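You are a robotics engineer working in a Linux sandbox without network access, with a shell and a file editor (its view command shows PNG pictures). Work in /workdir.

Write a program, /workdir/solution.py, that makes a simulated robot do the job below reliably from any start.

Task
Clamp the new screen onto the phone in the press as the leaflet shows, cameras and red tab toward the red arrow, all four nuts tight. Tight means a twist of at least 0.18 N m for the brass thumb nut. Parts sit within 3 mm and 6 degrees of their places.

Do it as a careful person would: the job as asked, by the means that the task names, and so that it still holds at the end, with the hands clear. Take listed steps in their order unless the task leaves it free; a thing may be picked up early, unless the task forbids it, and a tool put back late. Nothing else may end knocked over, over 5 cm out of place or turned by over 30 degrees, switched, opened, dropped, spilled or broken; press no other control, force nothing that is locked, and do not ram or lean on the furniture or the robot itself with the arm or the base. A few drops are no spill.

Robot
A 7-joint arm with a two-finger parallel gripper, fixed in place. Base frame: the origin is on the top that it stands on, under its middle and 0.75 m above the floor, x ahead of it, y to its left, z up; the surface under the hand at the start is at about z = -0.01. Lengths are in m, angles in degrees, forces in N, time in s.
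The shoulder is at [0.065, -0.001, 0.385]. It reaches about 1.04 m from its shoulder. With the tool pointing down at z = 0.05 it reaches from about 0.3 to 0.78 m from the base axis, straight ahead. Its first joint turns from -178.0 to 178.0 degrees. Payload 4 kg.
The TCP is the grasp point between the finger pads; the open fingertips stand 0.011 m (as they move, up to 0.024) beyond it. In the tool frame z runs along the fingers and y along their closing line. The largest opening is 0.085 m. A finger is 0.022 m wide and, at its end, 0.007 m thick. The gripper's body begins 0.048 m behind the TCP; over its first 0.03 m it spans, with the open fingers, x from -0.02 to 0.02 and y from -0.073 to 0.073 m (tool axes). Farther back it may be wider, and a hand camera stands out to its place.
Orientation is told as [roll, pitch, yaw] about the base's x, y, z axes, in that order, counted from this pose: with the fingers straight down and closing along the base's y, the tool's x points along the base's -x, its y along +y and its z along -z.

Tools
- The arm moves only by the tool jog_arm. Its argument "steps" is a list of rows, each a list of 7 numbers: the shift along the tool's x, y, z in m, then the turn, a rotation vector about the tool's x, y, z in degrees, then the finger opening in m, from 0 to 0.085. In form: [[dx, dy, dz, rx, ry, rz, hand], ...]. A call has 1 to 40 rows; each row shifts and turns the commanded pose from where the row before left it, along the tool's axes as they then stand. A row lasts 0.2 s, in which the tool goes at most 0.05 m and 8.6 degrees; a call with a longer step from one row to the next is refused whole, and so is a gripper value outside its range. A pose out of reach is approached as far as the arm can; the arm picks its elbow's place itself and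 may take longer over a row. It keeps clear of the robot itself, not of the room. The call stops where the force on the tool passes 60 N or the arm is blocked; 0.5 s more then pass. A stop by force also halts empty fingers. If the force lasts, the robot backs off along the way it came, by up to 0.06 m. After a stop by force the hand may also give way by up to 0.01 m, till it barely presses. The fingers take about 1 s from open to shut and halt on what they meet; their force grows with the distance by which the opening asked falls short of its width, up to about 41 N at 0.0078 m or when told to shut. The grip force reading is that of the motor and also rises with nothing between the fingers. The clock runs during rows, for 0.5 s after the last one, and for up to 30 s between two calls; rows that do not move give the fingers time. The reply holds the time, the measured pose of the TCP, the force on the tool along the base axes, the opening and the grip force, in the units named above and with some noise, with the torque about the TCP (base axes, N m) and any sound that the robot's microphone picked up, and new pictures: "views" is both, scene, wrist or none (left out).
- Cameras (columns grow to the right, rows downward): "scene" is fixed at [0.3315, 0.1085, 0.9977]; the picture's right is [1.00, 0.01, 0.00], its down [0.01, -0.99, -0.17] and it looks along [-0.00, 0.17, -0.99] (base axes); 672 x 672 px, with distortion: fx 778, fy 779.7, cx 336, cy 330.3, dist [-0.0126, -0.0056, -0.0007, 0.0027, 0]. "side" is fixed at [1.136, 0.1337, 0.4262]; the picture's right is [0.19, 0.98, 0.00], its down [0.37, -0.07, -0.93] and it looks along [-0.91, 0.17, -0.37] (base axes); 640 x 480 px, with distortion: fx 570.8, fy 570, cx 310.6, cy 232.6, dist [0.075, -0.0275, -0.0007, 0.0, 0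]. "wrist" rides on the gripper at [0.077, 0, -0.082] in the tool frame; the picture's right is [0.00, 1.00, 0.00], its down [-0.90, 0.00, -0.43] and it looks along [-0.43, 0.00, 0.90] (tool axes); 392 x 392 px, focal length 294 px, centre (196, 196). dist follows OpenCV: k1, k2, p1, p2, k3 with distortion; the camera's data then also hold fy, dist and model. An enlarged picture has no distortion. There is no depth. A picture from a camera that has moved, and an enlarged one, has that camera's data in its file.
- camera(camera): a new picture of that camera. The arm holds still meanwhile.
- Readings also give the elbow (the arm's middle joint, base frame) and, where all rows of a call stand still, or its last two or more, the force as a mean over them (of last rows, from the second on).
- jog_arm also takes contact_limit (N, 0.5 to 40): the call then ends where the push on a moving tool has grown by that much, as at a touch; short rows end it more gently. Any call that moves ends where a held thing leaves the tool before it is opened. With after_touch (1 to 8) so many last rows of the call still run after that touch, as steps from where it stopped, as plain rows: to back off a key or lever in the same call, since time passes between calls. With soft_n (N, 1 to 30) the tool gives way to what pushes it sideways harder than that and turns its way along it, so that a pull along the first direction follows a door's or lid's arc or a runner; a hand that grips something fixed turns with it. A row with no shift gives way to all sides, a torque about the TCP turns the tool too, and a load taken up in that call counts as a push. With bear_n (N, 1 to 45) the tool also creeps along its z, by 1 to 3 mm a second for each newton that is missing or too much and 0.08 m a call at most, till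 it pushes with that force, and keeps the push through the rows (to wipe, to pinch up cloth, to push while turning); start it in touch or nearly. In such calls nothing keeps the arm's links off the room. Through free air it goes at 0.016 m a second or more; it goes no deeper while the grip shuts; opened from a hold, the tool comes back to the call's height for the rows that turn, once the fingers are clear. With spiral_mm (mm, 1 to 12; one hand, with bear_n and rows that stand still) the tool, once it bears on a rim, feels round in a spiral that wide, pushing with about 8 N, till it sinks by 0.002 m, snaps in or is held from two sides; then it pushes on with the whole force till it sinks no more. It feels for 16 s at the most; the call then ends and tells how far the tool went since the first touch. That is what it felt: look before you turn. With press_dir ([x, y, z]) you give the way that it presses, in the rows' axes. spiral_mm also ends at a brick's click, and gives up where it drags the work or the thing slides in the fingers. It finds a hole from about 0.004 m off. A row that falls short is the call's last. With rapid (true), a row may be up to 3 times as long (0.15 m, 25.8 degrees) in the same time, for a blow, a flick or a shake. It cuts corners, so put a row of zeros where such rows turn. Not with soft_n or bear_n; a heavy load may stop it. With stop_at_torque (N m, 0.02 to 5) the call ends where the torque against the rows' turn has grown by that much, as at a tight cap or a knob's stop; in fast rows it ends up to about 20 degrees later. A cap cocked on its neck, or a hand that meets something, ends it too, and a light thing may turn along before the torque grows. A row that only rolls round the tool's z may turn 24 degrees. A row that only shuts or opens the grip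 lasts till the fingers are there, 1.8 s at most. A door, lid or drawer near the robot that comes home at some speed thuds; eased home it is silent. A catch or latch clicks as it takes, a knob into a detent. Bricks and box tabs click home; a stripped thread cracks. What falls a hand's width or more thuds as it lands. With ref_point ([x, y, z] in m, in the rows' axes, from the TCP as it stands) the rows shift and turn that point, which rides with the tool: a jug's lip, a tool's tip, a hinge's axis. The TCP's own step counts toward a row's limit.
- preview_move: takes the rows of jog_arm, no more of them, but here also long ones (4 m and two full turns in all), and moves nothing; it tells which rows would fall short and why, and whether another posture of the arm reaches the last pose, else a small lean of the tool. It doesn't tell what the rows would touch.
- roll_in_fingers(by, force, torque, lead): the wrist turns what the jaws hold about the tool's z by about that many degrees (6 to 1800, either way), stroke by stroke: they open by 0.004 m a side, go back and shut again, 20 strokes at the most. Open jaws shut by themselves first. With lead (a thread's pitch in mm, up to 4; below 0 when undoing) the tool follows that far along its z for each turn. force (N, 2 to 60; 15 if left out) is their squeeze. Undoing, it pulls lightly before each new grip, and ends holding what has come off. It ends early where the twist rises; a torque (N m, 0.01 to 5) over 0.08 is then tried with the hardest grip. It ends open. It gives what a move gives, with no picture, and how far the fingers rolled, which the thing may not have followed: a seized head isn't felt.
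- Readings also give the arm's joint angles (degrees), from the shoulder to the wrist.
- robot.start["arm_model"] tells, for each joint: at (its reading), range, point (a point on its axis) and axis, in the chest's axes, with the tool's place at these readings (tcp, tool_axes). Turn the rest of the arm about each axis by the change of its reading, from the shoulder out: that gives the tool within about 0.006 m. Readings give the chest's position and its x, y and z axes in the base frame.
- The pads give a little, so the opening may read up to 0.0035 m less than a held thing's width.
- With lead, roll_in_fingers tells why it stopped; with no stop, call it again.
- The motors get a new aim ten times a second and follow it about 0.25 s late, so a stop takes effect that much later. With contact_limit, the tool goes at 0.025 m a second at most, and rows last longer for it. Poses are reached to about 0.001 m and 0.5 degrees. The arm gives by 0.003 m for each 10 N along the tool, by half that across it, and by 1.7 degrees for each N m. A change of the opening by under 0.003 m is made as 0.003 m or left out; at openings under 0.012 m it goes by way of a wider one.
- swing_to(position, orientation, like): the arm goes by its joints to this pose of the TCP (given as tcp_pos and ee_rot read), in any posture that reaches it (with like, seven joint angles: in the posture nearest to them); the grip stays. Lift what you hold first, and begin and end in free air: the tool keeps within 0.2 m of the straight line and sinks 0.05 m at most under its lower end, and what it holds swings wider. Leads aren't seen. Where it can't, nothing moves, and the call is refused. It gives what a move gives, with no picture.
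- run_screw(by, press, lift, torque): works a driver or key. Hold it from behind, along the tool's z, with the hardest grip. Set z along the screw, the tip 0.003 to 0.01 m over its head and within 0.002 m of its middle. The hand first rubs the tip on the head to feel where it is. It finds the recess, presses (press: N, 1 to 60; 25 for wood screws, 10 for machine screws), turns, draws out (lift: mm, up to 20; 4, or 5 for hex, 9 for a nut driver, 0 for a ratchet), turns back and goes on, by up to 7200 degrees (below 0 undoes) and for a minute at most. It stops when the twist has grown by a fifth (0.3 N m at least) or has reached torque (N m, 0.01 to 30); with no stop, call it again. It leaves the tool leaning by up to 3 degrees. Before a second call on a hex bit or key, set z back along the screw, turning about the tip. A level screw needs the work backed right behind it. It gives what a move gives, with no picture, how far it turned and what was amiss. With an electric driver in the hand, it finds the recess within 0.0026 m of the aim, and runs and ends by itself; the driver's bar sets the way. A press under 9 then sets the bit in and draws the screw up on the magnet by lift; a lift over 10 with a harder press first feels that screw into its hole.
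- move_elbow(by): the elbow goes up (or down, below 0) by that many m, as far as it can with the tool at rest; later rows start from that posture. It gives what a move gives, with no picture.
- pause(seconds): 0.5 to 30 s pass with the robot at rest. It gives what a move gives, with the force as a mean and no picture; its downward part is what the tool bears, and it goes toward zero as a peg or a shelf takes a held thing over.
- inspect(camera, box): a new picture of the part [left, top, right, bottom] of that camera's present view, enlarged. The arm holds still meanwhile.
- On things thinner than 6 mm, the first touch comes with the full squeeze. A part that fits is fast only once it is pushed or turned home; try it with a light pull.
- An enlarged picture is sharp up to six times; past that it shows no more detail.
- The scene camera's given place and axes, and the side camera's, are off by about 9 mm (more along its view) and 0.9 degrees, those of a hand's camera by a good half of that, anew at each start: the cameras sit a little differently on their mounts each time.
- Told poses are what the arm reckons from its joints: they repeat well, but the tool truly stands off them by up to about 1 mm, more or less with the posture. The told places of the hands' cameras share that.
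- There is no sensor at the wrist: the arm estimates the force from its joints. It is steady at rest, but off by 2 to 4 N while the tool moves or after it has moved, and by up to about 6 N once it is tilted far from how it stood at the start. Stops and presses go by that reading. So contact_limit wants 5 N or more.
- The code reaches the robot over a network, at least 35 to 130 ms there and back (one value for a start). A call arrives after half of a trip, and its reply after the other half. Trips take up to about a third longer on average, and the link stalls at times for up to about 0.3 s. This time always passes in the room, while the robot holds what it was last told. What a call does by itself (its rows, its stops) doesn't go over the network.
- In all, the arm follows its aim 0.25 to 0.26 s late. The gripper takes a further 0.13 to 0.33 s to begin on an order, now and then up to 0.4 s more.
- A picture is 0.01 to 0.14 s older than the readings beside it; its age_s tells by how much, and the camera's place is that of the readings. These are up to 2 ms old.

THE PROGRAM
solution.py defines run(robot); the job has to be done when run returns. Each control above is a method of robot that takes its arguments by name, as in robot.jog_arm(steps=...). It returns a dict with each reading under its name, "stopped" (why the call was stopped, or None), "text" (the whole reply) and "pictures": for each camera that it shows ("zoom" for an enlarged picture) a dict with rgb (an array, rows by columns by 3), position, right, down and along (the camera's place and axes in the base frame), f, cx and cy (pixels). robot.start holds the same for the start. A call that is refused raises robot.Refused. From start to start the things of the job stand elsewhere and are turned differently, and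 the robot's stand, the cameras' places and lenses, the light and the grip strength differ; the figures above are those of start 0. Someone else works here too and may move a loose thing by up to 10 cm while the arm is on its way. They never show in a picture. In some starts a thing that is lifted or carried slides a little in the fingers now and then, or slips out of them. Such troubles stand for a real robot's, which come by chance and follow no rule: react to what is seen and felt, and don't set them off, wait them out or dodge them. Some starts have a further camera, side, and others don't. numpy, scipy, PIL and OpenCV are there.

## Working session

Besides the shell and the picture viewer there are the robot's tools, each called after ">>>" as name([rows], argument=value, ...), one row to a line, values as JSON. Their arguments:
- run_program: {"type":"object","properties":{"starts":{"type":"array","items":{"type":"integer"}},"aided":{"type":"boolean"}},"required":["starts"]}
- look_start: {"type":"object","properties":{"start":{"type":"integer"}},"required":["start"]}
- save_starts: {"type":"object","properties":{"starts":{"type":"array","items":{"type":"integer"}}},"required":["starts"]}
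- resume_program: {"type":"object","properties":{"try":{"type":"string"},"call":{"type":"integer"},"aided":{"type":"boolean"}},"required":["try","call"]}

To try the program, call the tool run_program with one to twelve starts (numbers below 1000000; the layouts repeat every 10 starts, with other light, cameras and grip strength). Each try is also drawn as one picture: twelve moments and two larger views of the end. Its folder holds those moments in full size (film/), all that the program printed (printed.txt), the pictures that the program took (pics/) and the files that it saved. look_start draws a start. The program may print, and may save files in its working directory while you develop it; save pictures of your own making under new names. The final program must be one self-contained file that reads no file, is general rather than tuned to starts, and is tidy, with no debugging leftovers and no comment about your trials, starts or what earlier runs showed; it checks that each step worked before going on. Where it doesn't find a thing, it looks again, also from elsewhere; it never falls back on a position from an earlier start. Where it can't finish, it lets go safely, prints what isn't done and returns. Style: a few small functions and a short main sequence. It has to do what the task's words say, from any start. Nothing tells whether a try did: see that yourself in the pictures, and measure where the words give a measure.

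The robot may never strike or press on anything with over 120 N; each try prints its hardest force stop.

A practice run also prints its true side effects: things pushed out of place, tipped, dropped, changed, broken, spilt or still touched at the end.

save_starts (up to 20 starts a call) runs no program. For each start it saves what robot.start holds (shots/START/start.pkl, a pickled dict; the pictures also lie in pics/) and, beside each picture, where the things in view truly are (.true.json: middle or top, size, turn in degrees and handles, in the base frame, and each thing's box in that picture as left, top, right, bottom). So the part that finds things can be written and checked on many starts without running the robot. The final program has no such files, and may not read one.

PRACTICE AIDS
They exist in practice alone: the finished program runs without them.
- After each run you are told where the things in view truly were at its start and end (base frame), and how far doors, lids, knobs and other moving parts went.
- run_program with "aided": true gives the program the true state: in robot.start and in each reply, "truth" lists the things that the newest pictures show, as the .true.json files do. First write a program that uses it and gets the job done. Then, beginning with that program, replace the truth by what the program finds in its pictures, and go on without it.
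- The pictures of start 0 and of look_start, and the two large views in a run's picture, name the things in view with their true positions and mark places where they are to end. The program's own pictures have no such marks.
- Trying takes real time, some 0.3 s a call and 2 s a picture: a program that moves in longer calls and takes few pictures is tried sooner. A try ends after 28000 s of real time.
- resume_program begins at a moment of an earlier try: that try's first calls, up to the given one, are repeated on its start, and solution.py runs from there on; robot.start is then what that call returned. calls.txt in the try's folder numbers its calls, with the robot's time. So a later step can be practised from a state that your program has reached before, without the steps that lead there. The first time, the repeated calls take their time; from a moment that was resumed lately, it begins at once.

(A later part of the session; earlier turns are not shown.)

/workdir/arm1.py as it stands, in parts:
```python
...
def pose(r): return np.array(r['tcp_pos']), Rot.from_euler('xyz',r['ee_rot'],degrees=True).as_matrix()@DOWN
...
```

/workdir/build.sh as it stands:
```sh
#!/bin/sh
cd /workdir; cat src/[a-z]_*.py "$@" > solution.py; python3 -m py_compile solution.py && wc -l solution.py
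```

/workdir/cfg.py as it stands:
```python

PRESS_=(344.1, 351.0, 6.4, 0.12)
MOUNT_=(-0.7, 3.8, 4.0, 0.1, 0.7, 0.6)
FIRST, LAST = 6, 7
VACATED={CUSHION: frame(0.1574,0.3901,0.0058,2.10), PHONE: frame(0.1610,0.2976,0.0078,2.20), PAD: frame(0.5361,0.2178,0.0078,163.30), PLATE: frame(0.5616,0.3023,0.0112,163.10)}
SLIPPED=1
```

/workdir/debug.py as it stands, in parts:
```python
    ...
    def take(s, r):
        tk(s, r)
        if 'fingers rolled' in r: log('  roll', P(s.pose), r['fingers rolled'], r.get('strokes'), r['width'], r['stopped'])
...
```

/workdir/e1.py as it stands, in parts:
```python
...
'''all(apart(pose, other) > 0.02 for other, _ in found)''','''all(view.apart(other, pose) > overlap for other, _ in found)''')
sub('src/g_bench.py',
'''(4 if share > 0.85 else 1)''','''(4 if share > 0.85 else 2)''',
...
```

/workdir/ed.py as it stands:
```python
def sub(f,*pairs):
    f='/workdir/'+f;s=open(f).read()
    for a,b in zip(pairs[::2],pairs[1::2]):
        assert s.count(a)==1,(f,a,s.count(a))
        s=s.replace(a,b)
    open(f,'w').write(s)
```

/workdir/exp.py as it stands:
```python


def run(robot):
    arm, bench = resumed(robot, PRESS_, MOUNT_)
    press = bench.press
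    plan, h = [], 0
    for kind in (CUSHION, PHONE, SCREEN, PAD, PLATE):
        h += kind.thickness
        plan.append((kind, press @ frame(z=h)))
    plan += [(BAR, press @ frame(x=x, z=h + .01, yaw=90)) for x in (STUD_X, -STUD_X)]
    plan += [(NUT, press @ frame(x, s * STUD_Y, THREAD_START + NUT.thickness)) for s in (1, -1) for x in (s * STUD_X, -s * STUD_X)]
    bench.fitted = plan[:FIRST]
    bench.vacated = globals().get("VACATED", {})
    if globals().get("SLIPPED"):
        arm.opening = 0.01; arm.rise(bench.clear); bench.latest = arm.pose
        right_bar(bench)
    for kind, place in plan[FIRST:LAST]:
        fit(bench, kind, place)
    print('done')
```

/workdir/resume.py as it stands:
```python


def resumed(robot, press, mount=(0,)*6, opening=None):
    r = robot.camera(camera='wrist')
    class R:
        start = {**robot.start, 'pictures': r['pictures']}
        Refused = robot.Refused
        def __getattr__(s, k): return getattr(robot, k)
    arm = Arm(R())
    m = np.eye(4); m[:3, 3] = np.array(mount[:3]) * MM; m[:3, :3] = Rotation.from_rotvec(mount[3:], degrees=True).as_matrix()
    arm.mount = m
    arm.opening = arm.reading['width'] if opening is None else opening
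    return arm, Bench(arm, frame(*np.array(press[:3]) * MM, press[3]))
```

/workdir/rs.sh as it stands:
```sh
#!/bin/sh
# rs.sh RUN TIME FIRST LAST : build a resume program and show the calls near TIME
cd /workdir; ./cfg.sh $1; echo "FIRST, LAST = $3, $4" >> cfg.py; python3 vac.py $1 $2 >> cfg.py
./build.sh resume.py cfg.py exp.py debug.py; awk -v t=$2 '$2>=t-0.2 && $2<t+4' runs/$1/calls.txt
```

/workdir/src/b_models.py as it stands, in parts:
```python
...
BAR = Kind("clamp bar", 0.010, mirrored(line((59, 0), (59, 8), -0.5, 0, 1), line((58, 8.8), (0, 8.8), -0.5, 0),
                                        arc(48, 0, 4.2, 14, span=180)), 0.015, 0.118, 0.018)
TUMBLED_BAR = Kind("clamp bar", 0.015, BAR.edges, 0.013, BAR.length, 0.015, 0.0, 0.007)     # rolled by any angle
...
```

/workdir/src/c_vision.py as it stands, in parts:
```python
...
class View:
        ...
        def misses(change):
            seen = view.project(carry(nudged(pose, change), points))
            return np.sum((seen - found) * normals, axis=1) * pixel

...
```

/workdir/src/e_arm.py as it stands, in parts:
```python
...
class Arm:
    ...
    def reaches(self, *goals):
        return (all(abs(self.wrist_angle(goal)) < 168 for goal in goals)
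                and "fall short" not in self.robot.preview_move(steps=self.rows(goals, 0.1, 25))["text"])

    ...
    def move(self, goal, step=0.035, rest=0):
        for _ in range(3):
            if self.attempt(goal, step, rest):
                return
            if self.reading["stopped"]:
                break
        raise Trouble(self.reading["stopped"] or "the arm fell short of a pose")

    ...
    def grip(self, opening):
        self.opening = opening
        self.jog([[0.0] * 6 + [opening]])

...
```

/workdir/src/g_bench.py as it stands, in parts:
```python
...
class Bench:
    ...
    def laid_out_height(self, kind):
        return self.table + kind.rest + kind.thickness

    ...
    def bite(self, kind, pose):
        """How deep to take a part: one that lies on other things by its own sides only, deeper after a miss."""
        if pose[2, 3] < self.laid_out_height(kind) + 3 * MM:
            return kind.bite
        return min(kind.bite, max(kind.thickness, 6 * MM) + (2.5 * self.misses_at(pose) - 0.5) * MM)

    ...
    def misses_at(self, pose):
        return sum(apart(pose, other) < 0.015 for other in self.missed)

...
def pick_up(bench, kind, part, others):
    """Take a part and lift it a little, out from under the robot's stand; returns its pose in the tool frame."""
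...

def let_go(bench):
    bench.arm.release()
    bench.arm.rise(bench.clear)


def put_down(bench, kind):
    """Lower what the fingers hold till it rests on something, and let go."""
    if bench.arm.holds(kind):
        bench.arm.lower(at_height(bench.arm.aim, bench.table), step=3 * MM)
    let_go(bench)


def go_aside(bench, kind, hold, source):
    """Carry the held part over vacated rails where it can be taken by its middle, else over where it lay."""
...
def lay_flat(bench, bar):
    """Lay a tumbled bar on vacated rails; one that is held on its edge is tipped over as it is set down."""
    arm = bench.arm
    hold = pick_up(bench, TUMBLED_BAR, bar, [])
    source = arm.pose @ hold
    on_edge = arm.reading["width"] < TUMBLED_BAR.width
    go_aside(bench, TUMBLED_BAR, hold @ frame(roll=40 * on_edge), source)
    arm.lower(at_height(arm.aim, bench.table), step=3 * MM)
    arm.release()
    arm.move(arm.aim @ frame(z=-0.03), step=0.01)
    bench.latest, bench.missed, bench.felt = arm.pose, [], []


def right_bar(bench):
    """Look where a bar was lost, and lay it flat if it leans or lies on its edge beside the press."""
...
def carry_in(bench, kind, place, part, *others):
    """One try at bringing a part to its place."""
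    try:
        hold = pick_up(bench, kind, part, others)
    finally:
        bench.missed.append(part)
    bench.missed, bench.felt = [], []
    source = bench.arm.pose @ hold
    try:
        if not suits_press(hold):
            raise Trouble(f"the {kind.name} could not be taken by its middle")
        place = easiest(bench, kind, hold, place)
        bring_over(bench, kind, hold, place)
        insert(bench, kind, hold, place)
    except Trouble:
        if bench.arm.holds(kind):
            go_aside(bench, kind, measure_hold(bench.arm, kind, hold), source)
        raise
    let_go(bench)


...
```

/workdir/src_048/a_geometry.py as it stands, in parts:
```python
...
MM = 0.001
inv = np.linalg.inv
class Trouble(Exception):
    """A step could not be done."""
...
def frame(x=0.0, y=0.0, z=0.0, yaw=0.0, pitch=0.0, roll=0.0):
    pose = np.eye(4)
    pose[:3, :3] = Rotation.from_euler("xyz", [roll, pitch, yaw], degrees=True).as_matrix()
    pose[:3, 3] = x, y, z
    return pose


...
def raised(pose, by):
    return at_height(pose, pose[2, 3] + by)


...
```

```bash
cd /workdir && grep -v "no reach\|  fit" runs/050_start67/log.txt | cut -c1-170; ./rs.sh 031_start44 489.4 6 7; echo "SLIPPED=1" >> cfg.py; ./build.sh resume.py cfg.py exp.py debug.py
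```

```text
 282.7    mv   (552.1,424.7,119.5 y-5.70 t0.22) True [-0.  -0.4 -1.2] [-0.  0.  0.] [ 48  63  19  56 -18  63 -36] [0.2 0.7 0.1] 0.018 
 284.8    mv   (523.1,425.1,295.8 y-0.07 t12.00) True [-0.6  0.7  0.3] [ 0.2 -0.1  0.2] [ 58  43  23  66  -9  63 -38] [ 0.7 -1.2 -0.7] 0.018 
 284.8   strips
 286.6    mv   (536.1,319.2,295.8 y-0.07 t12.00) True [ 0.5  0.1 -0.7] [0.1 0.  0. ] [ 52  35  24  81  -9  55 -28] [ 0.1  1.7 -0.7] 0.018 
 289.7    mv   (377.2,449.4,295.5 y-0.07 t0.00) True [-0.5 -0.1  0.8] [ 0.3  0.1 -0.1] [ 66  38  21  74 -14  69 -44] [0.7 0.7 0.2] 0.018 
 294.8    mv   (376.9,219.4,295.5 y-0.07 t0.00) True [-0.2  0.8  0.2] [0.2 0.2 0. ] [ 52  17  23 108  -8  55 -25] [0.4 0.3 0.8] 0.018 
 299.7    mv   (167.1,329.6,295.5 y-0.07 t0.00) True [-0.2  1.2  0.2] [-0.1 -0.1  0. ] [ 84  13  15 114  -4  53 -67] [ 1.5  0.4 -0.6] 0.018 
 304.2    mv   (541.3,302.5,295.8 y34.93 t12.00) True [ 0.4  0.4 -0. ] [-0.1  0.2  0. ] [ 39  32  12  85 -10  51  11] [-0.1 -0.6 -0.4] 0.018 
 304.2 FOUND clamp bar (371.3,354.8,24.6 y91.97 t8.35)
 304.2 !! pick_up the clamp bar is out of reach
 304.2 !! carry_in the clamp bar is out of reach
 304.2 !! NOT IN PLACE clamp bar False
 339.1    mv   (512.8,302.4,295.8 y-0.07 t12.00) True [-0.4 -0.4 -0.5] [ 0.1 -0.  -0.2] [ 54  31  25  88  -8  52 -28] [0.4 0.5 1. ] 0.0277 
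 339.1   strips
 340.3    mv   (512.8,302.4,295.8 y-0.07 t12.00) True [-0.2 -0.4 -0.4] [ 0.1 -0.  -0.2] [ 54  31  25  88  -8  52 -28] [0.4 0.5 0.9] 0.0277 
 340.3 FOUND clamp bar (531.2,306.3,7.2 y27.28 t0.00)
 345.1    mv   (531.2,306.3,119.5 y27.28 t0.00) True [-0.3  0.   0.5] [-0.  -0.1 -0. ] [ 38  52   9  81 -10  47   2] [-0.8 -0.4  0.4] 0.0277 
 346.5    mv   (531.2,306.3,53.9 y27.28 t0.00) True [ 0.   1.  -0.5] [ 0. -0. -0.] [ 38  58   9  81 -12  40   4] [ 0.4 -0.4  0.5] 0.0277 
 347.8    mv   (530.6,306.2,37.5 y27.24 t0.00) True [-0.3 -0.1 -0. ] [ 0. -0.  0.] [ 38  60   9  81 -13  39   4] [ 1.6 -0.3  0.8] 0.0277 
 349.4    mv L (530.6,306.2,18.0 y27.24 t0.00) True [-0.3 -0.2  0.4] [ 0. -0.  0.] [ 38  62   9  81 -13  37   4] [ 0.9  2.9 -0.2] 0.0277 
 350.2    mv   (530.6,306.2,18.5 y27.24 t0.00) True [-0.1 -0.3  0.4] [ 0. -0.  0.] [ 38  62   9  81 -13  37   4] [ 0.8  3.  -0.2] 0.0277 
 351.4    grip 0 0.018 28.7
 351.4 PICKED clamp bar (530.5,306.5,8.7 y27.20 t0.10) hold [ 0.1 -0.   9.4] [0. 0. 0.]
 352.8    mv   (530.6,306.3,95.9 y27.23 t0.00) True [0.  0.3 0.1] [-0.1 -0.   0. ] [ 38  54  10  81 -11  45   3] [-1.   1.5 -0.3] 0.018 
 355.2    mv   (307.1,349.4,95.9 y89.93 t0.00) True [-0.1 -0.9 -0.3] [0.2 0.  0. ] [ 51  44  -4 110   7  26  29] [ 0.2  0.3 -0.3] 0.018 
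 355.2   HOLD [ 0.4 -0.1  8.8] [ 0.  -0.5  0.2] at (306.1,349.7,87.4 y89.71 t0.53)
 356.4    mv   (307.2,348.9,81.3 y90.12 t0.49) True [ 0.1 -0.2  0.3] [-0.1 -0.2 -0.2] [ 51  45  -4 110   7  23  28] [ 0.2  0.8 -0.2] 0.018 
 359.4    mv L (307.2,348.9,53.8 y90.12 t0.49) False [-0.3  0.1 -6.7] [-0.1 -0.2 -0.2] [ 51  48  -3 110   7  20  28] [0.1 1.  2.5] 0.018 stopped in row 11: the force on t
 359.4   HOLD [ 0.2 -0.1  9.3] [ 0.  -0.8  0.2] at (307.2,348.8,51.2 y90.13 t0.49)
 359.4 INSERTED clamp bar
 362.3    grip 0.027999999999999997 0.0277 0.1
 363.5    mv   (307.2,348.8,119.5 y90.18 t0.44) True [-0.  -0.2  0.2] [-0.2 -0.  -0.1] [ 50  40  -5 110   7  28  29] [-1.6  1.2 -0.4] 0.0277 
 364.5    mv   (307.1,349.4,119.5 y90.21 t0.00) True [-0.5 -0.   0.2] [-0.1  0.3 -0.1] [ 50  40  -5 110   7  28  29] [-1.3  1.3  0.1] 0.0277 
 364.5 INPLACE clamp bar [-0.9 -0.3 -0.8] [0.  0.  0.3]
 364.5 END
1225 solution.py
291 489.4 s jog_arm
292 490.6 s jog_arm
293 491.6 s jog_arm
294 491.7 s preview_move
1226 solution.py
```

>>> resume_program(try="031_start44", call=292)

```text
start 44: the program crashed; ended at 510 s after 19 calls; force stops 0; side effects: pr mat right is still touched; picture: runs/051_start44/film.png
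truly, at the start (base frame, m): black rubber cushion middle [0.158, 0.389, 0.003], turned 2.0 degrees; screenless phone middle [0.161, 0.297, 0.004], turned 2.0 degrees; new screen middle [0.165, 0.209, 0.002], turned 2.0 degrees; orange silicone pad middle [0.536, 0.217, 0.003], turned -17.0 degrees; pressure plate middle [0.562, 0.301, 0.005], turned -17.0 degrees; red clamp bar middle [0.585, 0.378, 0.005], turned -17.0 degrees; red clamp bar middle [0.6, 0.429, 0.005], turned -17.0 degrees; brass thumb nut middle [0.391, 0.193, -0.002], turned 78.0 degrees; brass thumb nut middle [0.382, 0.474, -0.002], turned -124.0 degrees; brass thumb nut middle [0.222, 0.475, -0.002], turned -60.0 degrees; brass thumb nut middle [0.285, 0.174, -0.002], turned -36.0 degrees; grey phone mat middle [0.161, 0.299, -0.005], turned 2.0 degrees; screen press leaflet middle [0.386, 0.62, 0.123], turned -2.0 degrees
truly, at the end (base frame, m): black rubber cushion middle [0.345, 0.35, 0.009], turned 0.0 degrees; screenless phone middle [0.345, 0.35, 0.014], turned 0.0 degrees; new screen middle [0.345, 0.35, 0.019], turned 0.0 degrees; orange silicone pad middle [0.345, 0.35, 0.024], turned 0.0 degrees; pressure plate middle [0.345, 0.35, 0.032], turned 0.0 degrees; red clamp bar middle [0.383, 0.351, 0.042], turned 90.0 degrees; red clamp bar middle [0.561, 0.379, 0.009], turned -2.0 degrees; brass thumb nut middle [0.391, 0.193, -0.002], turned 78.0 degrees; brass thumb nut middle [0.382, 0.474, -0.002], turned -124.0 degrees; brass thumb nut middle [0.222, 0.475, -0.002], turned -60.0 degrees; brass thumb nut middle [0.285, 0.174, -0.002], turned -36.0 degrees; grey press parts mat middle [0.566, 0.313, -0.005], turned -17.0 degrees; wall charger middle [0.747, 0.342, 0.001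], turned 0.0 degrees; return label middle [0.75, 0.434, 0.043], turned 0.0 degrees; steel label block middle [0.75, 0.451, 0.016], turned 0.0 degrees; sleeved phone middle [0.748, 0.228, -0.001], turned 90.0 degrees
Traceback (most recent call last):
  File "solution.py", line 1222, in run
    try: real(robot)
         ~~~~^^^^^^^
  File "solution.py", line 1162, in run
    right_bar(bench)
    ~~~~~~~~~^^^^^^^
  File "solution.py", line 919, in right_bar
    return lay_flat(bench, bar)
  File "solution.py", line 1183, in g
    try: r = f(*a, **k)
             ~^^^^^^^^^
  File "solution.py", line 902, in lay_flat
    hold = pick_up(bench, TUMBLED_BAR, bar, [])
  File "solution.py", line 1183, in g
    try: r = f(*a, **k)
             ~^^^^^^^^^
  File "solution.py", line 865, in pick_up
    raise Trouble(f"the fingers missed the {kind.name}")
<run_path>.Trouble: the fingers missed the clamp bar
```

```bash
cd /workdir && grep -v "no reach\|  fit" runs/051_start44/log.txt | cut -c1-170 | head -60
```

```text
 492.2    mv   (536.6,413.3,120.4 y6.00 t0.10) True [0.2 0.4 0.1] [ 0. -0. -0.] [ 39  60  -3  62   3  58 -36] [-0.5  1.1  0.3] 0.0092 
 494.3    mv   (507.8,412.8,296.7 y0.12 t12.00) True [ 0.6 -0.3  0.2] [-0.1 -0.2  0.1] [ 48  39   2  70   7  62 -49] [0.2 0.2 1.3] 0.0092 
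 494.3   strips (560.9,382.8,5.4 y-1.96 t0.00)
 499.7    mv   (560.9,382.8,120.4 y-1.96 t0.00) True [-0.6  0.4  0.8] [-0.1 -0.1 -0.2] [ 36  60  -2  62   2  58 -40] [ 0.7  0.2 -0.7] 0.0304 
 501.1    mv   (560.9,382.8,49.9 y-1.96 t0.00) True [ 0.1 -0.3  0.4] [-0.1  0.  -0.2] [ 36  66  -2  62   2  51 -40] [-0.3  0.5  2.6] 0.0304 
 501.1   strips (552.4,384.1,5.4 y-1.96 t0.00)
 502.6    mv   (560.9,382.9,120.4 y-1.91 t0.03) True [-0.   0.1 -0.2] [ 0.  -0.  -0.1] [ 36  59  -2  62   2  58 -40] [0.2 1.5 0. ] 0.0304 
 503.6    mv   (552.4,384.1,120.4 y-1.96 t0.00) True [0.4 0.6 0.4] [ 0.  -0.   0.3] [ 36  59  -2  63   2  56 -41] [0.7 0.3 1. ] 0.0304 
 505.0    mv   (552.4,384.1,49.9 y-1.96 t0.00) True [0.2 0.1 0.6] [ 0.  -0.   0.3] [ 37  65  -1  64   2  50 -41] [ 0.2 -0.1  1.6] 0.0304 
 505.0   strips (553.9,384.0,5.4 y-1.96 t0.00)
 506.1    mv   (553.9,384.0,33.9 y-1.96 t0.00) True [0.4 0.4 0.2] [ 0.  -0.  -0.2] [ 36  67  -1  63   2  49 -40] [-0.2  0.3  1.2] 0.0304 
 508.0    mv L (553.9,384.0,16.1 y-1.96 t0.00) False [-0.1 -0.1 -2. ] [ 0.  -0.  -0.2] [ 36  68  -1  63   2  48 -40] [-0.7  1.4  0.6] 0.0304 stopped in row 5: the force o
 508.8    mv   (553.9,384.0,19.4 y-1.96 t0.00) True [ 0.4  0.2 -0.1] [ 0.  -0.  -0.2] [ 36  68  -1  63   2  48 -40] [-0.7  0.8  0.5] 0.0304 
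 510.0    grip 0 0.0265 34.8
 510.0 !! pick_up the fingers missed the clamp bar
 510.0 !! lay_flat the fingers missed the clamp bar
 510.0 END
```

```bash
cd /workdir && python3 - <<'E'
from ed import sub
sub('src/g_bench.py',
'''        if pose[2, 3] < self.laid_out_height(kind) + 3 * MM:
''','''        if kind is TUMBLED_BAR and self.misses_at(pose) % 2 == 0:
            return kind.thickness - BAR.rest - MM       # with the fingertips just clear of any rail
        if pose[2, 3] < self.laid_out_height(kind) + 3 * MM:
''',
'''def let_go(bench):''','''def take(bench, kind, part, *others):
    """Pick a part up, keeping count of the misses."""
    try:
        hold = pick_up(bench, kind, part, others)
    finally:
        bench.missed.append(part)
    bench.missed, bench.felt = [], []
    return hold


def let_go(bench):''',
'''    try:
        hold = pick_up(bench, kind, part, others)
    finally:
        bench.missed.append(part)
    bench.missed, bench.felt = [], []
    source =''','''    hold = take(bench, kind, part, *others)
    source =''',
'''    hold = pick_up(bench, TUMBLED_BAR, bar, [])
''','''    hold = take(bench, TUMBLED_BAR, bar)
''',
'''    bench.latest, bench.missed, bench.felt = arm.pose, [], []
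''','''    bench.latest = arm.pose
''')
sub('exp.py','''        right_bar(bench)
''','''        try: right_bar(bench)
        except Trouble: put_down(bench, BAR)
''')
E
./build.sh resume.py cfg.py exp.py debug.py
```

```text
1235 solution.py
```

>>> resume_program(try="031_start44", call=292)

```text
start 44: the program ran to its end; ended at 590 s after 62 calls; force stops 0; side effects: none; picture: runs/052_start44/film.png
truly, at the start (base frame, m): black rubber cushion middle [0.158, 0.389, 0.003], turned 2.0 degrees; screenless phone middle [0.161, 0.297, 0.004], turned 2.0 degrees; new screen middle [0.165, 0.209, 0.002], turned 2.0 degrees; orange silicone pad middle [0.536, 0.217, 0.003], turned -17.0 degrees; pressure plate middle [0.562, 0.301, 0.005], turned -17.0 degrees; red clamp bar middle [0.585, 0.378, 0.005], turned -17.0 degrees; red clamp bar middle [0.6, 0.429, 0.005], turned -17.0 degrees; brass thumb nut middle [0.391, 0.193, -0.002], turned 78.0 degrees; brass thumb nut middle [0.382, 0.474, -0.002], turned -124.0 degrees; brass thumb nut middle [0.222, 0.475, -0.002], turned -60.0 degrees; brass thumb nut middle [0.285, 0.174, -0.002], turned -36.0 degrees; grey phone mat middle [0.161, 0.299, -0.005], turned 2.0 degrees; screen press leaflet middle [0.386, 0.62, 0.123], turned -2.0 degrees
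truly, at the end (base frame, m): black rubber cushion middle [0.345, 0.35, 0.008], turned 0.0 degrees; screenless phone middle [0.345, 0.351, 0.014], turned 0.0 degrees; new screen middle [0.345, 0.351, 0.019], turned 0.0 degrees; orange silicone pad middle [0.345, 0.35, 0.024], turned 0.0 degrees; pressure plate middle [0.345, 0.35, 0.032], turned 0.0 degrees; red clamp bar middle [0.384, 0.351, 0.042], turned 90.0 degrees; red clamp bar middle [0.307, 0.351, 0.042], turned 90.0 degrees; brass thumb nut middle [0.391, 0.193, -0.002], turned 78.0 degrees; brass thumb nut middle [0.382, 0.474, -0.002], turned -124.0 degrees; brass thumb nut middle [0.222, 0.475, -0.002], turned -60.0 degrees; brass thumb nut middle [0.285, 0.174, -0.002], turned -36.0 degrees; grey phone mat middle [0.161, 0.299, -0.005], turned 2.0 degrees; screen press leaflet middle [0.386, 0.62, 0.123], turned -2.0 degrees; grey press parts mat middle [0.566, 0.316, -0.005], turned -17.0 degrees; wall charger middle [0.747, 0.342, 0.001], turned 0.0 degrees
done
```

```bash
cd /workdir && grep -v "no reach\|  fit" runs/052_start44/log.txt | cut -c1-170 | head -60
```

```text
 492.2    mv   (536.6,413.3,120.4 y6.00 t0.10) True [-0.   0.1  0.1] [ 0. -0. -0.] [ 39  60  -3  62   3  58 -36] [-0.1  0.4  0.2] 0.0092 
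 494.3    mv   (507.6,413.1,296.7 y0.12 t12.00) True [ 0.8 -0.7 -0.1] [-0. -0.  0.] [ 48  39   2  70   7  61 -49] [0.5 0.6 1.9] 0.0092 
 494.3   strips (560.6,383.1,5.4 y-2.00 t0.00)
 499.4    mv   (560.6,383.1,120.4 y-2.00 t0.00) True [-0.1  0.7  0.8] [-0.1 -0.1  0.2] [ 36  60  -2  62   2  58 -41] [0.4 0.1 0.5] 0.0304 
 500.8    mv   (560.6,383.1,58.9 y-2.00 t0.00) True [-0.1  0.3  0.2] [ 0.  -0.1  0.2] [ 36  65  -2  62   2  52 -41] [0.2 1.5 2. ] 0.0304 
 500.8   strips (553.7,384.3,5.4 y-2.00 t0.00)
 502.4    mv   (560.6,383.0,120.4 y-2.06 t0.03) True [-0.1 -0.1  0.4] [ 0.  -0.1  0.1] [ 36  60  -2  62   2  58 -41] [-0.5  1.3  1.3] 0.0304 
 503.3    mv   (553.7,384.3,120.4 y-2.00 t0.00) True [ 0.7 -0.1 -0.6] [-0.  -0.1 -0.3] [ 36  59  -2  63   2  57 -41] [ 0.6 -1.   1.1] 0.0304 
 504.8    mv   (553.7,384.3,58.9 y-2.00 t0.00) True [-0.5 -0.1  0.1] [-0.1 -0.1 -0.2] [ 36  64  -2  63   2  51 -41] [ 0.4 -0.6  1. ] 0.0304 
 504.8   strips (553.7,383.8,5.4 y-2.00 t0.00)
 505.8    mv   (553.7,383.8,42.9 y-2.00 t0.00) True [ 0.8 -0.2 -0.2] [-0.  -0.1 -0.2] [ 36  66  -2  63   2  50 -41] [ 0.  -1.5  1.3] 0.0304 
 507.4    mv L (553.7,383.8,25.1 y-2.00 t0.00) True [0.2 0.4 1. ] [ 0.  -0.1  0.3] [ 36  68  -2  63   2  48 -41] [1.1 1.6 1.3] 0.0304 
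 508.2    mv   (553.7,383.8,25.9 y-2.00 t0.00) True [0.4 0.5 0.1] [ 0.  -0.1  0.3] [ 36  68  -2  63   2  48 -41] [1.3 0.7 0.5] 0.0304 
 509.6    grip 0 0.0101 35.1
 509.6 PICKED clamp bar (553.6,383.3,5.2 y-2.30 t0.10) hold [-0.3 -0.  20.5] [0. 0. 0.]
 511.4    mv   (553.8,383.7,120.4 y-2.09 t0.03) True [-0.2 -0.1  0.8] [ 0.  -0.1  0.1] [ 36  59  -2  63   2  57 -41] [ 1.2 -0.8 -0.3] 0.0101 
 517.4    mv   (557.5,289.8,120.4 y163.10 t40.00) True [0.2 0.2 0. ] [-0.1 -0.2 -0.1] [ 30  53  26 106  82 -52  51] [-1.2  1.2  0.6] 0.0101 
 518.8    mv   (557.5,289.8,46.9 y163.10 t40.00) True [-0.2  0.6 -0.2] [-0.1 -0.2 -0.1] [ 28  63  23 104  73 -53  60] [ 0.7 -0.1 -0.3] 0.0101 
 518.8 !! ASIDE
 521.5    mv L (557.6,289.9,-9.6 y163.07 t40.03) False [ -0.   21.1 -24.5] [-0.1 -0.1  0. ] [ 28  66  22 103  71 -53  62] [-0.6  0.2  2. ] 0.0101 stopped in row 10: the f
 522.7    grip 0.0201 0.0199 0.1
 523.9    mv   (552.0,271.6,45.7 y163.05 t40.05) True [ 0.2  0.6 -0.1] [-0.  -0.1  0. ] [ 26  63  23 106  74 -54  62] [-0.2  0.3  0.4] 0.0199 
 523.9 !! LAID FLAT (560.6,383.1,5.4 y-2.00 t0.00)
 525.2    mv   (551.9,271.7,120.4 y163.03 t40.07) True [-0.   0.2  0.1] [ 0.1 -0.1 -0.1] [ 28  53  26 108  82 -53  53] [-0.3  1.   1.1] 0.0199 
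 531.8    mv   (535.2,321.4,296.7 y0.12 t12.00) True [ 0.1 -0.1  0.1] [-0.1  0.1 -0.2] [  76   57   84   82  122  -77 -174] [0.5 0.9 1.1] 0.0199 
 531.8 FOUND clamp bar (551.3,294.3,8.6 y162.17 t0.00)
 534.9    mv   (535.2,321.4,330.0 y0.17 t12.03) True [0.4 0.4 0.4] [-0.  -0.  -0.1] [  75   56   89   79  121  -83 -175] [ 0.7 -0.9  0.2] 0.0279 
 553.3    mv   (551.3,294.3,120.4 y162.17 t0.00) True [-0.2 -0.7  0. ] [-0.   0.1  0.3] [ 16  56 -27  77  29  52 110] [-0.4  0.4  2.2] 0.0279 
 554.6    mv   (551.3,294.3,54.8 y162.17 t0.00) True [ 0.9 -0.2  0.3] [0.1 0.2 0.2] [ 18  62 -24  77  30  46 110] [ 0.2 -0.4  1.8] 0.0279 
 556.0    mv   (551.2,293.4,38.5 y162.08 t0.00) True [ 0.7 -0.6  0.6] [0.1 0.2 0.2] [ 18  64 -23  77  30  44 109] [ 0.  -0.3  1.8] 0.0279 
 557.5    mv L (551.2,293.4,18.9 y162.08 t0.00) True [-0.  -0.1  0.1] [-0.   0.2  0.1] [ 18  66 -23  77  31  42 109] [1.1 0.  0.5] 0.0279 
 558.4    mv   (551.2,293.4,19.5 y162.08 t0.00) True [-0.1 -0.1  0.3] [-0.   0.1  0.2] [ 18  66 -23  77  31  42 109] [1.2 0.1 0.4] 0.0279 
 559.5    grip 0 0.0181 34.2
 559.5 PICKED clamp bar (551.2,293.3,9.9 y162.00 t0.10) hold [ 0.1 -0.   9.4] [0. 0. 0.]
 560.9    mv   (551.3,293.4,96.8 y162.02 t0.03) True [ 0.3  0.  -0.8] [-0.   0.2  0.1] [ 17  58 -26  77  29  50 110] [0.1 0.1 1. ] 0.0181 
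 563.5    mv   (306.1,350.8,96.8 y90.12 t0.00) True [-0.3 -0.6 -0.5] [-0.1  0.  -0.2] [ 52  43  -3 110   5  25  30] [1.1 0.5 0.9] 0.0181 
 563.5   HOLD [-0.3 -0.3  9.6] [-0.  -0.8 -0.2] at (305.2,350.2,87.7 y90.55 t0.84)
 566.2    mv   (306.4,351.1,83.0 y89.87 t0.84) True [-0.5 -0.3  0.5] [-0.   0.1  0.1] [ 51  45  -3 111   5  22  30] [0.1 0.7 0.9] 0.0181 
 568.9    mv L (306.4,351.1,55.5 y89.87 t0.84) False [-0.2  0.  -8.7] [-0.  -0.4  0.1] [ 52  48  -2 110   5  21  30] [ 0.3 -0.6  3. ] 0.0181 stopped in row 10: the force 
 568.9   HOLD [-0.2 -0.4  9.6] [-0.  -1.2 -0.2] at (306.0,350.7,54.6 y90.00 t0.78)
 571.3    mv   (306.4,351.0,87.8 y89.85 t0.70) True [-0.1 -0.7 -0. ] [0.3 0.1 0. ] [ 51  44  -4 110   5  24  30] [ 0.   0.1 -0.8] 0.0181 
 571.3   HOLD [-0.2 -0.4 10. ] [ 0.  -1.2 -0.2] at (305.3,350.8,77.8 y89.97 t0.51)
 573.6    mv   (306.5,350.9,83.4 y89.95 t1.21) True [-0.4  0.4 -0. ] [-0.2 -0.2  0.2] [ 51  45  -3 111   5  22  30] [ 1.1 -0.7  0.9] 0.0181 
 576.4    mv L (306.5,350.9,55.9 y89.95 t1.21) False [-0.2  0.3 -8.5] [ 0.  -0.4 -0.2] [ 51  48  -3 110   6  20  30] [-0.5 -0.8  1.5] 0.0181 stopped in row 11: the force 
 576.4   HOLD [-0.1 -0.6 10.1] [-0.  -1.6 -0.1] at (306.2,350.6,54.3 y90.29 t0.83)
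 578.9    mv   (306.6,350.8,88.3 y90.03 t1.09) True [ 0.5 -0.5 -0.4] [ 0.3  0.2 -0.2] [ 50  44  -4 111   5  23  30] [0.4 0.4 0.7] 0.0181 
 578.9   HOLD [-0.1 -0.4  9.7] [ 0.  -1.7 -0.2] at (305.7,351.4,79.1 y90.41 t0.48)
 581.1    mv   (306.5,349.9,83.1 y89.92 t1.68) True [ 0.6 -0.5 -0.1] [0.1 0.3 0.2] [ 50  45  -4 112   5  21  30] [-0.1  0.3  1.9] 0.0181 
 584.4    mv L (306.5,349.9,55.6 y89.92 t1.68) False [ 0.1  0.2 -5.8] [-0.   0.2  0.2] [ 50  48  -4 112   6  18  30] [-0.1  0.4  3.2] 0.0181 stopped in row 12: the force 
 584.4   HOLD [-0.3 -0.2  9.8] [-0.  -1.6 -0.1] at (306.5,349.9,51.6 y89.82 t0.34)
 584.4 INSERTED clamp bar
 587.3    grip 0.0281 0.0283 0.2
 588.5    mv   (306.5,349.9,120.4 y89.86 t1.75) True [0.3 0.1 0.3] [-0.   0.3  0.2] [ 49  40  -5 111   5  26  30] [ 1.1 -0.7  0.5] 0.0288 
 589.5    mv   (306.1,350.9,120.4 y89.81 t0.00) True [-0.5 -0.1 -0.4] [-0.2 -0.1 -0.2] [ 51  40  -4 109   6  29  29] [0.9 0.4 1. ] 0.0288 
 589.5 INPLACE clamp bar [-0.4  0.1 -1.3] [ 0.   0.  -0.2]
 589.5 END
```

```bash
cd /workdir && python3 - <<'E'
from ed import sub
sub('src/g_bench.py',
'''    source = arm.pose @ hold
    on_edge = arm.reading["width"] < TUMBLED_BAR.width
    go_aside(bench, TUMBLED_BAR, hold @ frame(roll=40 * on_edge), source)
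''','''    go_aside(bench, TUMBLED_BAR, hold, arm.pose @ hold)
    upright = arm.aim
    if arm.reading["width"] < TUMBLED_BAR.width:
        tipped = sorted((upright @ hold @ frame(roll=roll) @ inv(hold) for roll in (40, -40)),
                        key=lambda tool: (inv(bench.press) @ tool)[1, 3])
        arm.move(next((tool for tool in tipped if arm.reaches(tool, raised(tool, -0.02))), upright))
''',
'''    bench.latest = arm.pose
''','''    arm.move(raised(upright, 0.02))
    bench.latest = upright
''')
E
cat > inject2.py <<'E'


# ================= DEV: tumble the bars =================
def _inject2():
    import random
    G = globals(); S = dict(n=0, armed=False)
    real_pick, real_fit = G['pick_up'], G['fit']
    def fit(bench, kind, place):
        S['armed'] = kind is BAR
        real_fit(bench, kind, place)
    def pick_up(bench, kind, part, others):
        hold = real_pick(bench, kind, part, others)
        if S['armed']:
            S['armed'] = False
            arm = bench.arm
            R = random.Random(int(part[0, 3] * 1e7) + SEED)
            up = R.uniform(.035, .05)
            for _ in range(30):
                goal = frame(R.uniform(-.02, .02), R.uniform(-.03, .03), up) @ arm.pose @ hold @ frame(yaw=R.uniform(-15, 15)) @ frame(roll=R.choice([-1, 1]) * R.uniform(45, 62)) @ inv(hold)
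                if (inv(bench.press) @ goal @ frame(z=-0.2))[1, 3] < 0.1 and arm.reaches(goal): break
            back = raised(arm.aim, .08)
            arm.move(raised(arm.aim, up)); arm.move(goal); arm.grip(0.04); arm.move(raised(goal, 0.03)); arm.move(back); arm.grip(0)
            _log('!! DROP tumble', up)
            raise Trouble('DROPPED BY HARNESS')
        return hold
    G.update(fit=fit, pick_up=pick_up)
_inject2()
E
./rs.sh 048_start61 0 5 7; grep "INPLACE pressure" runs/048_start6*/log.txt | cut -c1-60
```

```text
1238 solution.py
runs/048_start60/log.txt: 209.6 INPLACE pressure plate [-0.2
runs/048_start61/log.txt: 183.9 INPLACE pressure plate [-0.2
runs/048_start62/log.txt: 195.8 INPLACE pressure plate [ 0.3
runs/048_start63/log.txt: 190.2 INPLACE pressure plate [ 0. 
runs/048_start64/log.txt: 193.0 INPLACE pressure plate [-0.4
runs/048_start65/log.txt: 185.6 INPLACE pressure plate [-0.1
runs/048_start66/log.txt: 232.6 INPLACE pressure plate [-0.3
runs/048_start67/log.txt: 235.7 INPLACE pressure plate [-0.3
runs/048_start68/log.txt: 189.6 INPLACE pressure plate [-0.2
runs/048_start69/log.txt: 194.4 INPLACE pressure plate [-0.1
```

```bash
cd /workdir && sed -i "s/        S\['armed'\] = kind is BAR/        if kind is NUT: raise Trouble('short run')\n        S['armed'] = kind is BAR/; s/^_inject2()/SEED = 0\n_inject2()/" inject2.py && ./build.sh debug.py inject2.py
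```

```text
1229 solution.py
```

>>> run_program(starts=[60,61,63,64,67,69])

```text
start 60: the program ran to its end; ended at 554 s after 436 calls; force stops 0; side effects: none; picture: runs/053_start60/film.png
truly, at the start (base frame, m): black rubber cushion middle [0.134, 0.414, 0.003], turned -1.0 degrees; screenless phone middle [0.132, 0.322, 0.004], turned -1.0 degrees; new screen middle [0.13, 0.234, 0.002], turned -1.0 degrees; orange silicone pad middle [0.58, 0.198, 0.003], turned 9.0 degrees; pressure plate middle [0.566, 0.285, 0.005], turned 9.0 degrees; red clamp bar middle [0.554, 0.364, 0.005], turned 9.0 degrees; red clamp bar middle [0.545, 0.417, 0.005], turned 9.0 degrees; brass thumb nut middle [0.263, 0.461, -0.002], turned 42.0 degrees; brass thumb nut middle [0.419, 0.463, -0.002], turned -123.0 degrees; brass thumb nut middle [0.359, 0.181, -0.002], turned -174.0 degrees; brass thumb nut middle [0.318, 0.24, -0.002], turned -26.0 degrees; screen press leaflet middle [0.328, 0.619, 0.123], turned 2.0 degrees; grey phone mat middle [0.132, 0.324, -0.005], turned -1.0 degrees; grey press parts mat middle [0.563, 0.301, -0.005], turned 9.0 degrees
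truly, at the end (base frame, m): black rubber cushion middle [0.345, 0.35, 0.008], turned 0.0 degrees; screenless phone middle [0.345, 0.35, 0.014], turned 0.0 degrees; new screen middle [0.345, 0.35, 0.019], turned 0.0 degrees; orange silicone pad middle [0.345, 0.35, 0.024], turned 0.0 degrees; pressure plate middle [0.345, 0.35, 0.032], turned 0.0 degrees; red clamp bar middle [0.383, 0.35, 0.042], turned 90.0 degrees; red clamp bar middle [0.307, 0.35, 0.042], turned 90.0 degrees; brass thumb nut middle [0.263, 0.461, -0.002], turned 42.0 degrees; brass thumb nut middle [0.419, 0.463, -0.002], turned -123.0 degrees; brass thumb nut middle [0.359, 0.181, -0.002], turned -174.0 degrees; brass thumb nut middle [0.318, 0.24, -0.002], turned -26.0 degrees; grey phone mat middle [0.132, 0.324, -0.005], turned -1.0 degrees; screen press leaflet middle [0.328, 0.619, 0.123], turned 2.0 degrees; grey press parts mat middle [0.564, 0.301, -0.005], turned 9.0 degrees
truly, parts that move: teal mailer left inner wall turns from 90 (shut) to 0 (open) degrees: 0 at the start, 0 to 0 on the way, 0 at the end
Stopped because short run. Not done: nuts, tightening.

start 61: the program ran to its end; ended at 378 s after 329 calls; force stops 0; side effects: none; picture: runs/053_start61/film.png
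truly, at the start (base frame, m): black rubber cushion middle [0.317, -0.09, 0.013], turned -39.0 degrees; screenless phone middle [0.259, -0.161, 0.014], turned -39.0 degrees; new screen middle [0.203, -0.229, 0.012], turned -39.0 degrees; orange silicone pad middle [0.48, -0.536, 0.013], turned -40.0 degrees; pressure plate middle [0.537, -0.469, 0.015], turned -40.0 degrees; red clamp bar middle [0.588, -0.408, 0.015], turned -40.0 degrees; red clamp bar middle [0.623, -0.366, 0.015], turned -40.0 degrees; brass thumb nut middle [0.33, -0.383, 0.008], turned 164.0 degrees; brass thumb nut middle [0.262, -0.35, 0.008], turned 159.0 degrees; brass thumb nut middle [0.462, -0.157, 0.008], turned 95.0 degrees; brass thumb nut middle [0.544, -0.242, 0.008], turned 113.0 degrees
truly, at the end (base frame, m): black rubber cushion middle [0.421, -0.279, 0.018], turned -45.0 degrees; screenless phone middle [0.421, -0.279, 0.024], turned -45.0 degrees; new screen middle [0.421, -0.28, 0.029], turned -45.0 degrees; orange silicone pad middle [0.421, -0.279, 0.034], turned -45.0 degrees; pressure plate middle [0.421, -0.28, 0.042], turned -45.0 degrees; red clamp bar middle [0.394, -0.253, 0.052], turned 45.0 degrees; red clamp bar middle [0.448, -0.307, 0.052], turned 45.0 degrees; brass thumb nut middle [0.33, -0.383, 0.008], turned 164.0 degrees; brass thumb nut middle [0.262, -0.35, 0.008], turned 159.0 degrees; brass thumb nut middle [0.462, -0.157, 0.008], turned 95.0 degrees; brass thumb nut middle [0.544, -0.242, 0.008], turned 113.0 degrees; grey phone mat middle [0.26, -0.16, 0.005], turned -39.0 degrees; screen press leaflet middle [0.607, -0.099, 0.133], turned -41.0 degrees; grey press parts mat middle [0.546, -0.458, 0.005], turned -40.0 degrees
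truly, parts that move: teal mailer left inner wall turns from 90 (shut) to 0 (open) degrees: 0 at the start, 0 to 0 on the way, 0 at the end
Stopped because short run. Not done: nuts, tightening.

start 63: the program ran to its end; ended at 339 s after 263 calls; force stops 0; side effects: none; picture: runs/053_start63/film.png
truly, at the start (base frame, m): black rubber cushion middle [0.301, -0.111, 0.013], turned -40.0 degrees; screenless phone middle [0.242, -0.181, 0.014], turned -40.0 degrees; new screen middle [0.185, -0.248, 0.012], turned -40.0 degrees; orange silicone pad middle [0.473, -0.494, 0.013], turned -48.0 degrees; pressure plate middle [0.538, -0.434, 0.015], turned -48.0 degrees; red clamp bar middle [0.597, -0.38, 0.015], turned -48.0 degrees; red clamp bar middle [0.637, -0.344, 0.015], turned -48.0 degrees; brass thumb nut middle [0.286, -0.311, 0.008], turned 119.0 degrees; brass thumb nut middle [0.534, -0.219, 0.008], turned -75.0 degrees; brass thumb nut middle [0.354, -0.374, 0.008], turned 108.0 degrees; brass thumb nut middle [0.267, -0.382, 0.008], turned -99.0 degrees; grey press parts mat middle [0.549, -0.424, 0.005], turned -48.0 degrees; screen press leaflet middle [0.578, -0.066, 0.133], turned -43.0 degrees; grey phone mat middle [0.243, -0.179, 0.005], turned -40.0 degrees; return label middle [0.766, -0.506, 0.053], turned -45.0 degrees; wall charger middle [0.699, -0.569, 0.011], turned -45.0 degrees
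truly, at the end (base frame, m): black rubber cushion middle [0.421, -0.279, 0.018], turned -45.0 degrees; screenless phone middle [0.421, -0.279, 0.024], turned -45.0 degrees; new screen middle [0.42, -0.279, 0.029], turned -45.0 degrees; orange silicone pad middle [0.42, -0.279, 0.034], turned -45.0 degrees; pressure plate middle [0.421, -0.28, 0.042], turned -45.0 degrees; red clamp bar middle [0.394, -0.253, 0.052], turned 45.0 degrees; red clamp bar middle [0.448, -0.305, 0.052], turned 45.0 degrees; brass thumb nut middle [0.286, -0.311, 0.008], turned 119.0 degrees; brass thumb nut middle [0.534, -0.219, 0.008], turned -75.0 degrees; brass thumb nut middle [0.354, -0.374, 0.008], turned 108.0 degrees; brass thumb nut middle [0.267, -0.382, 0.008], turned -99.0 degrees; grey phone mat middle [0.243, -0.179, 0.005], turned -40.0 degrees; screen press leaflet middle [0.578, -0.066, 0.133], turned -43.0 degrees; grey press parts mat middle [0.549, -0.424, 0.005], turned -48.0 degrees
Stopped because short run. Not done: nuts, tightening.

start 64: the program ran to its end; ended at 355 s after 279 calls; force stops 0; side effects: none; picture: runs/053_start64/film.png
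truly, at the start (base frame, m): black rubber cushion middle [0.158, 0.389, 0.003], turned 2.0 degrees; screenless phone middle [0.161, 0.297, 0.004], turned 2.0 degrees; new screen middle [0.165, 0.209, 0.002], turned 2.0 degrees; orange silicone pad middle [0.536, 0.217, 0.003], turned -17.0 degrees; pressure plate middle [0.562, 0.301, 0.005], turned -17.0 degrees; red clamp bar middle [0.585, 0.378, 0.005], turned -17.0 degrees; red clamp bar middle [0.6, 0.429, 0.005], turned -17.0 degrees; brass thumb nut middle [0.391, 0.193, -0.002], turned 78.0 degrees; brass thumb nut middle [0.382, 0.474, -0.002], turned -124.0 degrees; brass thumb nut middle [0.222, 0.475, -0.002], turned -60.0 degrees; brass thumb nut middle [0.285, 0.174, -0.002], turned -36.0 degrees; grey press parts mat middle [0.566, 0.316, -0.005], turned -17.0 degrees; sleeved phone middle [0.748, 0.228, -0.001], turned 90.0 degrees; wall charger middle [0.747, 0.342, 0.001], turned 0.0 degrees
truly, at the end (base frame, m): black rubber cushion middle [0.345, 0.35, 0.008], turned 0.0 degrees; screenless phone middle [0.345, 0.35, 0.014], turned 0.0 degrees; new screen middle [0.345, 0.35, 0.019], turned 0.0 degrees; orange silicone pad middle [0.345, 0.35, 0.024], turned 0.0 degrees; pressure plate middle [0.345, 0.35, 0.032], turned 0.0 degrees; red clamp bar middle [0.307, 0.351, 0.042], turned -90.0 degrees; red clamp bar middle [0.383, 0.351, 0.042], turned 90.0 degrees; brass thumb nut middle [0.391, 0.193, -0.002], turned 78.0 degrees; brass thumb nut middle [0.382, 0.474, -0.002], turned -124.0 degrees; brass thumb nut middle [0.222, 0.475, -0.002], turned -60.0 degrees; brass thumb nut middle [0.285, 0.174, -0.002], turned -36.0 degrees; grey phone mat middle [0.161, 0.299, -0.005], turned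 2.0 degrees; screen press leaflet middle [0.386, 0.62, 0.123], turned -2.0 degrees; grey press parts mat middle [0.566, 0.316, -0.005], turned -17.0 degrees
Stopped because short run. Not done: nuts, tightening.

start 67: the program ran to its end; ended at 334 s after 333 calls; force stops 0; side effects: none; picture: runs/053_start67/film.png
truly, at the start (base frame, m): black rubber cushion middle [0.151, 0.435, 0.003], turned -19.0 degrees; screenless phone middle [0.122, 0.348, 0.004], turned -19.0 degrees; new screen middle [0.094, 0.264, 0.002], turned -19.0 degrees; orange silicone pad middle [0.533, 0.204, 0.003], turned -5.0 degrees; pressure plate middle [0.541, 0.292, 0.005], turned -5.0 degrees; red clamp bar middle [0.548, 0.372, 0.005], turned -5.0 degrees; red clamp bar middle [0.553, 0.425, 0.005], turned -5.0 degrees; brass thumb nut middle [0.406, 0.22, -0.002], turned -87.0 degrees; brass thumb nut middle [0.288, 0.234, -0.002], turned 153.0 degrees; brass thumb nut middle [0.412, 0.151, -0.002], turned -64.0 degrees; brass thumb nut middle [0.349, 0.148, -0.002], turned 5.0 degrees; grey press parts mat middle [0.542, 0.308, -0.005], turned -5.0 degrees; sleeved phone middle [0.748, 0.228, -0.001], turned 90.0 degrees; wall charger middle [0.747, 0.342, 0.001], turned 0.0 degrees
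truly, at the end (base frame, m): black rubber cushion middle [0.345, 0.35, 0.009], turned 0.0 degrees; screenless phone middle [0.345, 0.351, 0.014], turned 0.0 degrees; new screen middle [0.345, 0.351, 0.019], turned 0.0 degrees; orange silicone pad middle [0.345, 0.35, 0.024], turned 0.0 degrees; pressure plate middle [0.345, 0.35, 0.032], turned 0.0 degrees; red clamp bar middle [0.573, 0.402, 0.001], turned -8.0 degrees; red clamp bar middle [0.553, 0.426, 0.005], turned -6.0 degrees; brass thumb nut middle [0.406, 0.22, -0.002], turned -87.0 degrees; brass thumb nut middle [0.288, 0.234, -0.002], turned 153.0 degrees; brass thumb nut middle [0.412, 0.151, -0.002], turned -64.0 degrees; brass thumb nut middle [0.349, 0.148, -0.002], turned 5.0 degrees; grey press parts mat middle [0.542, 0.308, -0.005], turned -5.0 degrees; return label middle [0.75, 0.434, 0.043], turned 0.0 degrees; steel label block middle [0.75, 0.451, 0.016], turned 0.0 degrees; wall charger middle [0.747, 0.342, 0.001], turned 0.0 degrees; screen press leaflet middle [0.347, 0.619, 0.123], turned -1.0 degrees
truly, parts that move: teal mailer left inner wall turns from 90 (shut) to 0 (open) degrees: 0 at the start, 0 to 0 on the way, 0 at the end
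Stopped because the fingers met something on the way to the clamp bar. Not done: bars, nuts, tightening.

start 69: the program ran to its end; ended at 391 s after 309 calls; force stops 0; side effects: none; picture: runs/053_start69/film.png
truly, at the start (base frame, m): black rubber cushion middle [0.319, -0.068, 0.013], turned -32.0 degrees; screenless phone middle [0.27, -0.146, 0.014], turned -32.0 degrees; new screen middle [0.224, -0.221, 0.012], turned -32.0 degrees; orange silicone pad middle [0.439, -0.5, 0.013], turned -60.0 degrees; pressure plate middle [0.515, -0.457, 0.015], turned -60.0 degrees; red clamp bar middle [0.584, -0.417, 0.015], turned -60.0 degrees; red clamp bar middle [0.631, -0.39, 0.015], turned -60.0 degrees; brass thumb nut middle [0.473, -0.184, 0.008], turned 97.0 degrees; brass thumb nut middle [0.305, -0.314, 0.008], turned 154.0 degrees; brass thumb nut middle [0.354, -0.34, 0.008], turned 27.0 degrees; brass thumb nut middle [0.33, -0.411, 0.008], turned -62.0 degrees; grey phone mat middle [0.271, -0.144, 0.005], turned -32.0 degrees; screen press leaflet middle [0.642, -0.131, 0.133], turned -47.0 degrees; grey press parts mat middle [0.529, -0.449, 0.005], turned -60.0 degrees
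truly, at the end (base frame, m): black rubber cushion middle [0.42, -0.279, 0.018], turned -45.0 degrees; screenless phone middle [0.421, -0.28, 0.024], turned -45.0 degrees; new screen middle [0.42, -0.279, 0.029], turned -45.0 degrees; orange silicone pad middle [0.421, -0.279, 0.034], turned -45.0 degrees; pressure plate middle [0.421, -0.279, 0.042], turned -45.0 degrees; red clamp bar middle [0.448, -0.306, 0.052], turned -135.0 degrees; red clamp bar middle [0.395, -0.252, 0.052], turned 45.0 degrees; brass thumb nut middle [0.473, -0.184, 0.008], turned 97.0 degrees; brass thumb nut middle [0.305, -0.314, 0.008], turned 154.0 degrees; brass thumb nut middle [0.354, -0.34, 0.008], turned 27.0 degrees; brass thumb nut middle [0.33, -0.411, 0.008], turned -62.0 degrees; grey phone mat middle [0.271, -0.144, 0.005], turned -32.0 degrees; screen press leaflet middle [0.642, -0.131, 0.133], turned -47.0 degrees; grey press parts mat middle [0.526, -0.45, 0.005], turned -60.0 degrees
Stopped because short run. Not done: nuts, tightening.
```

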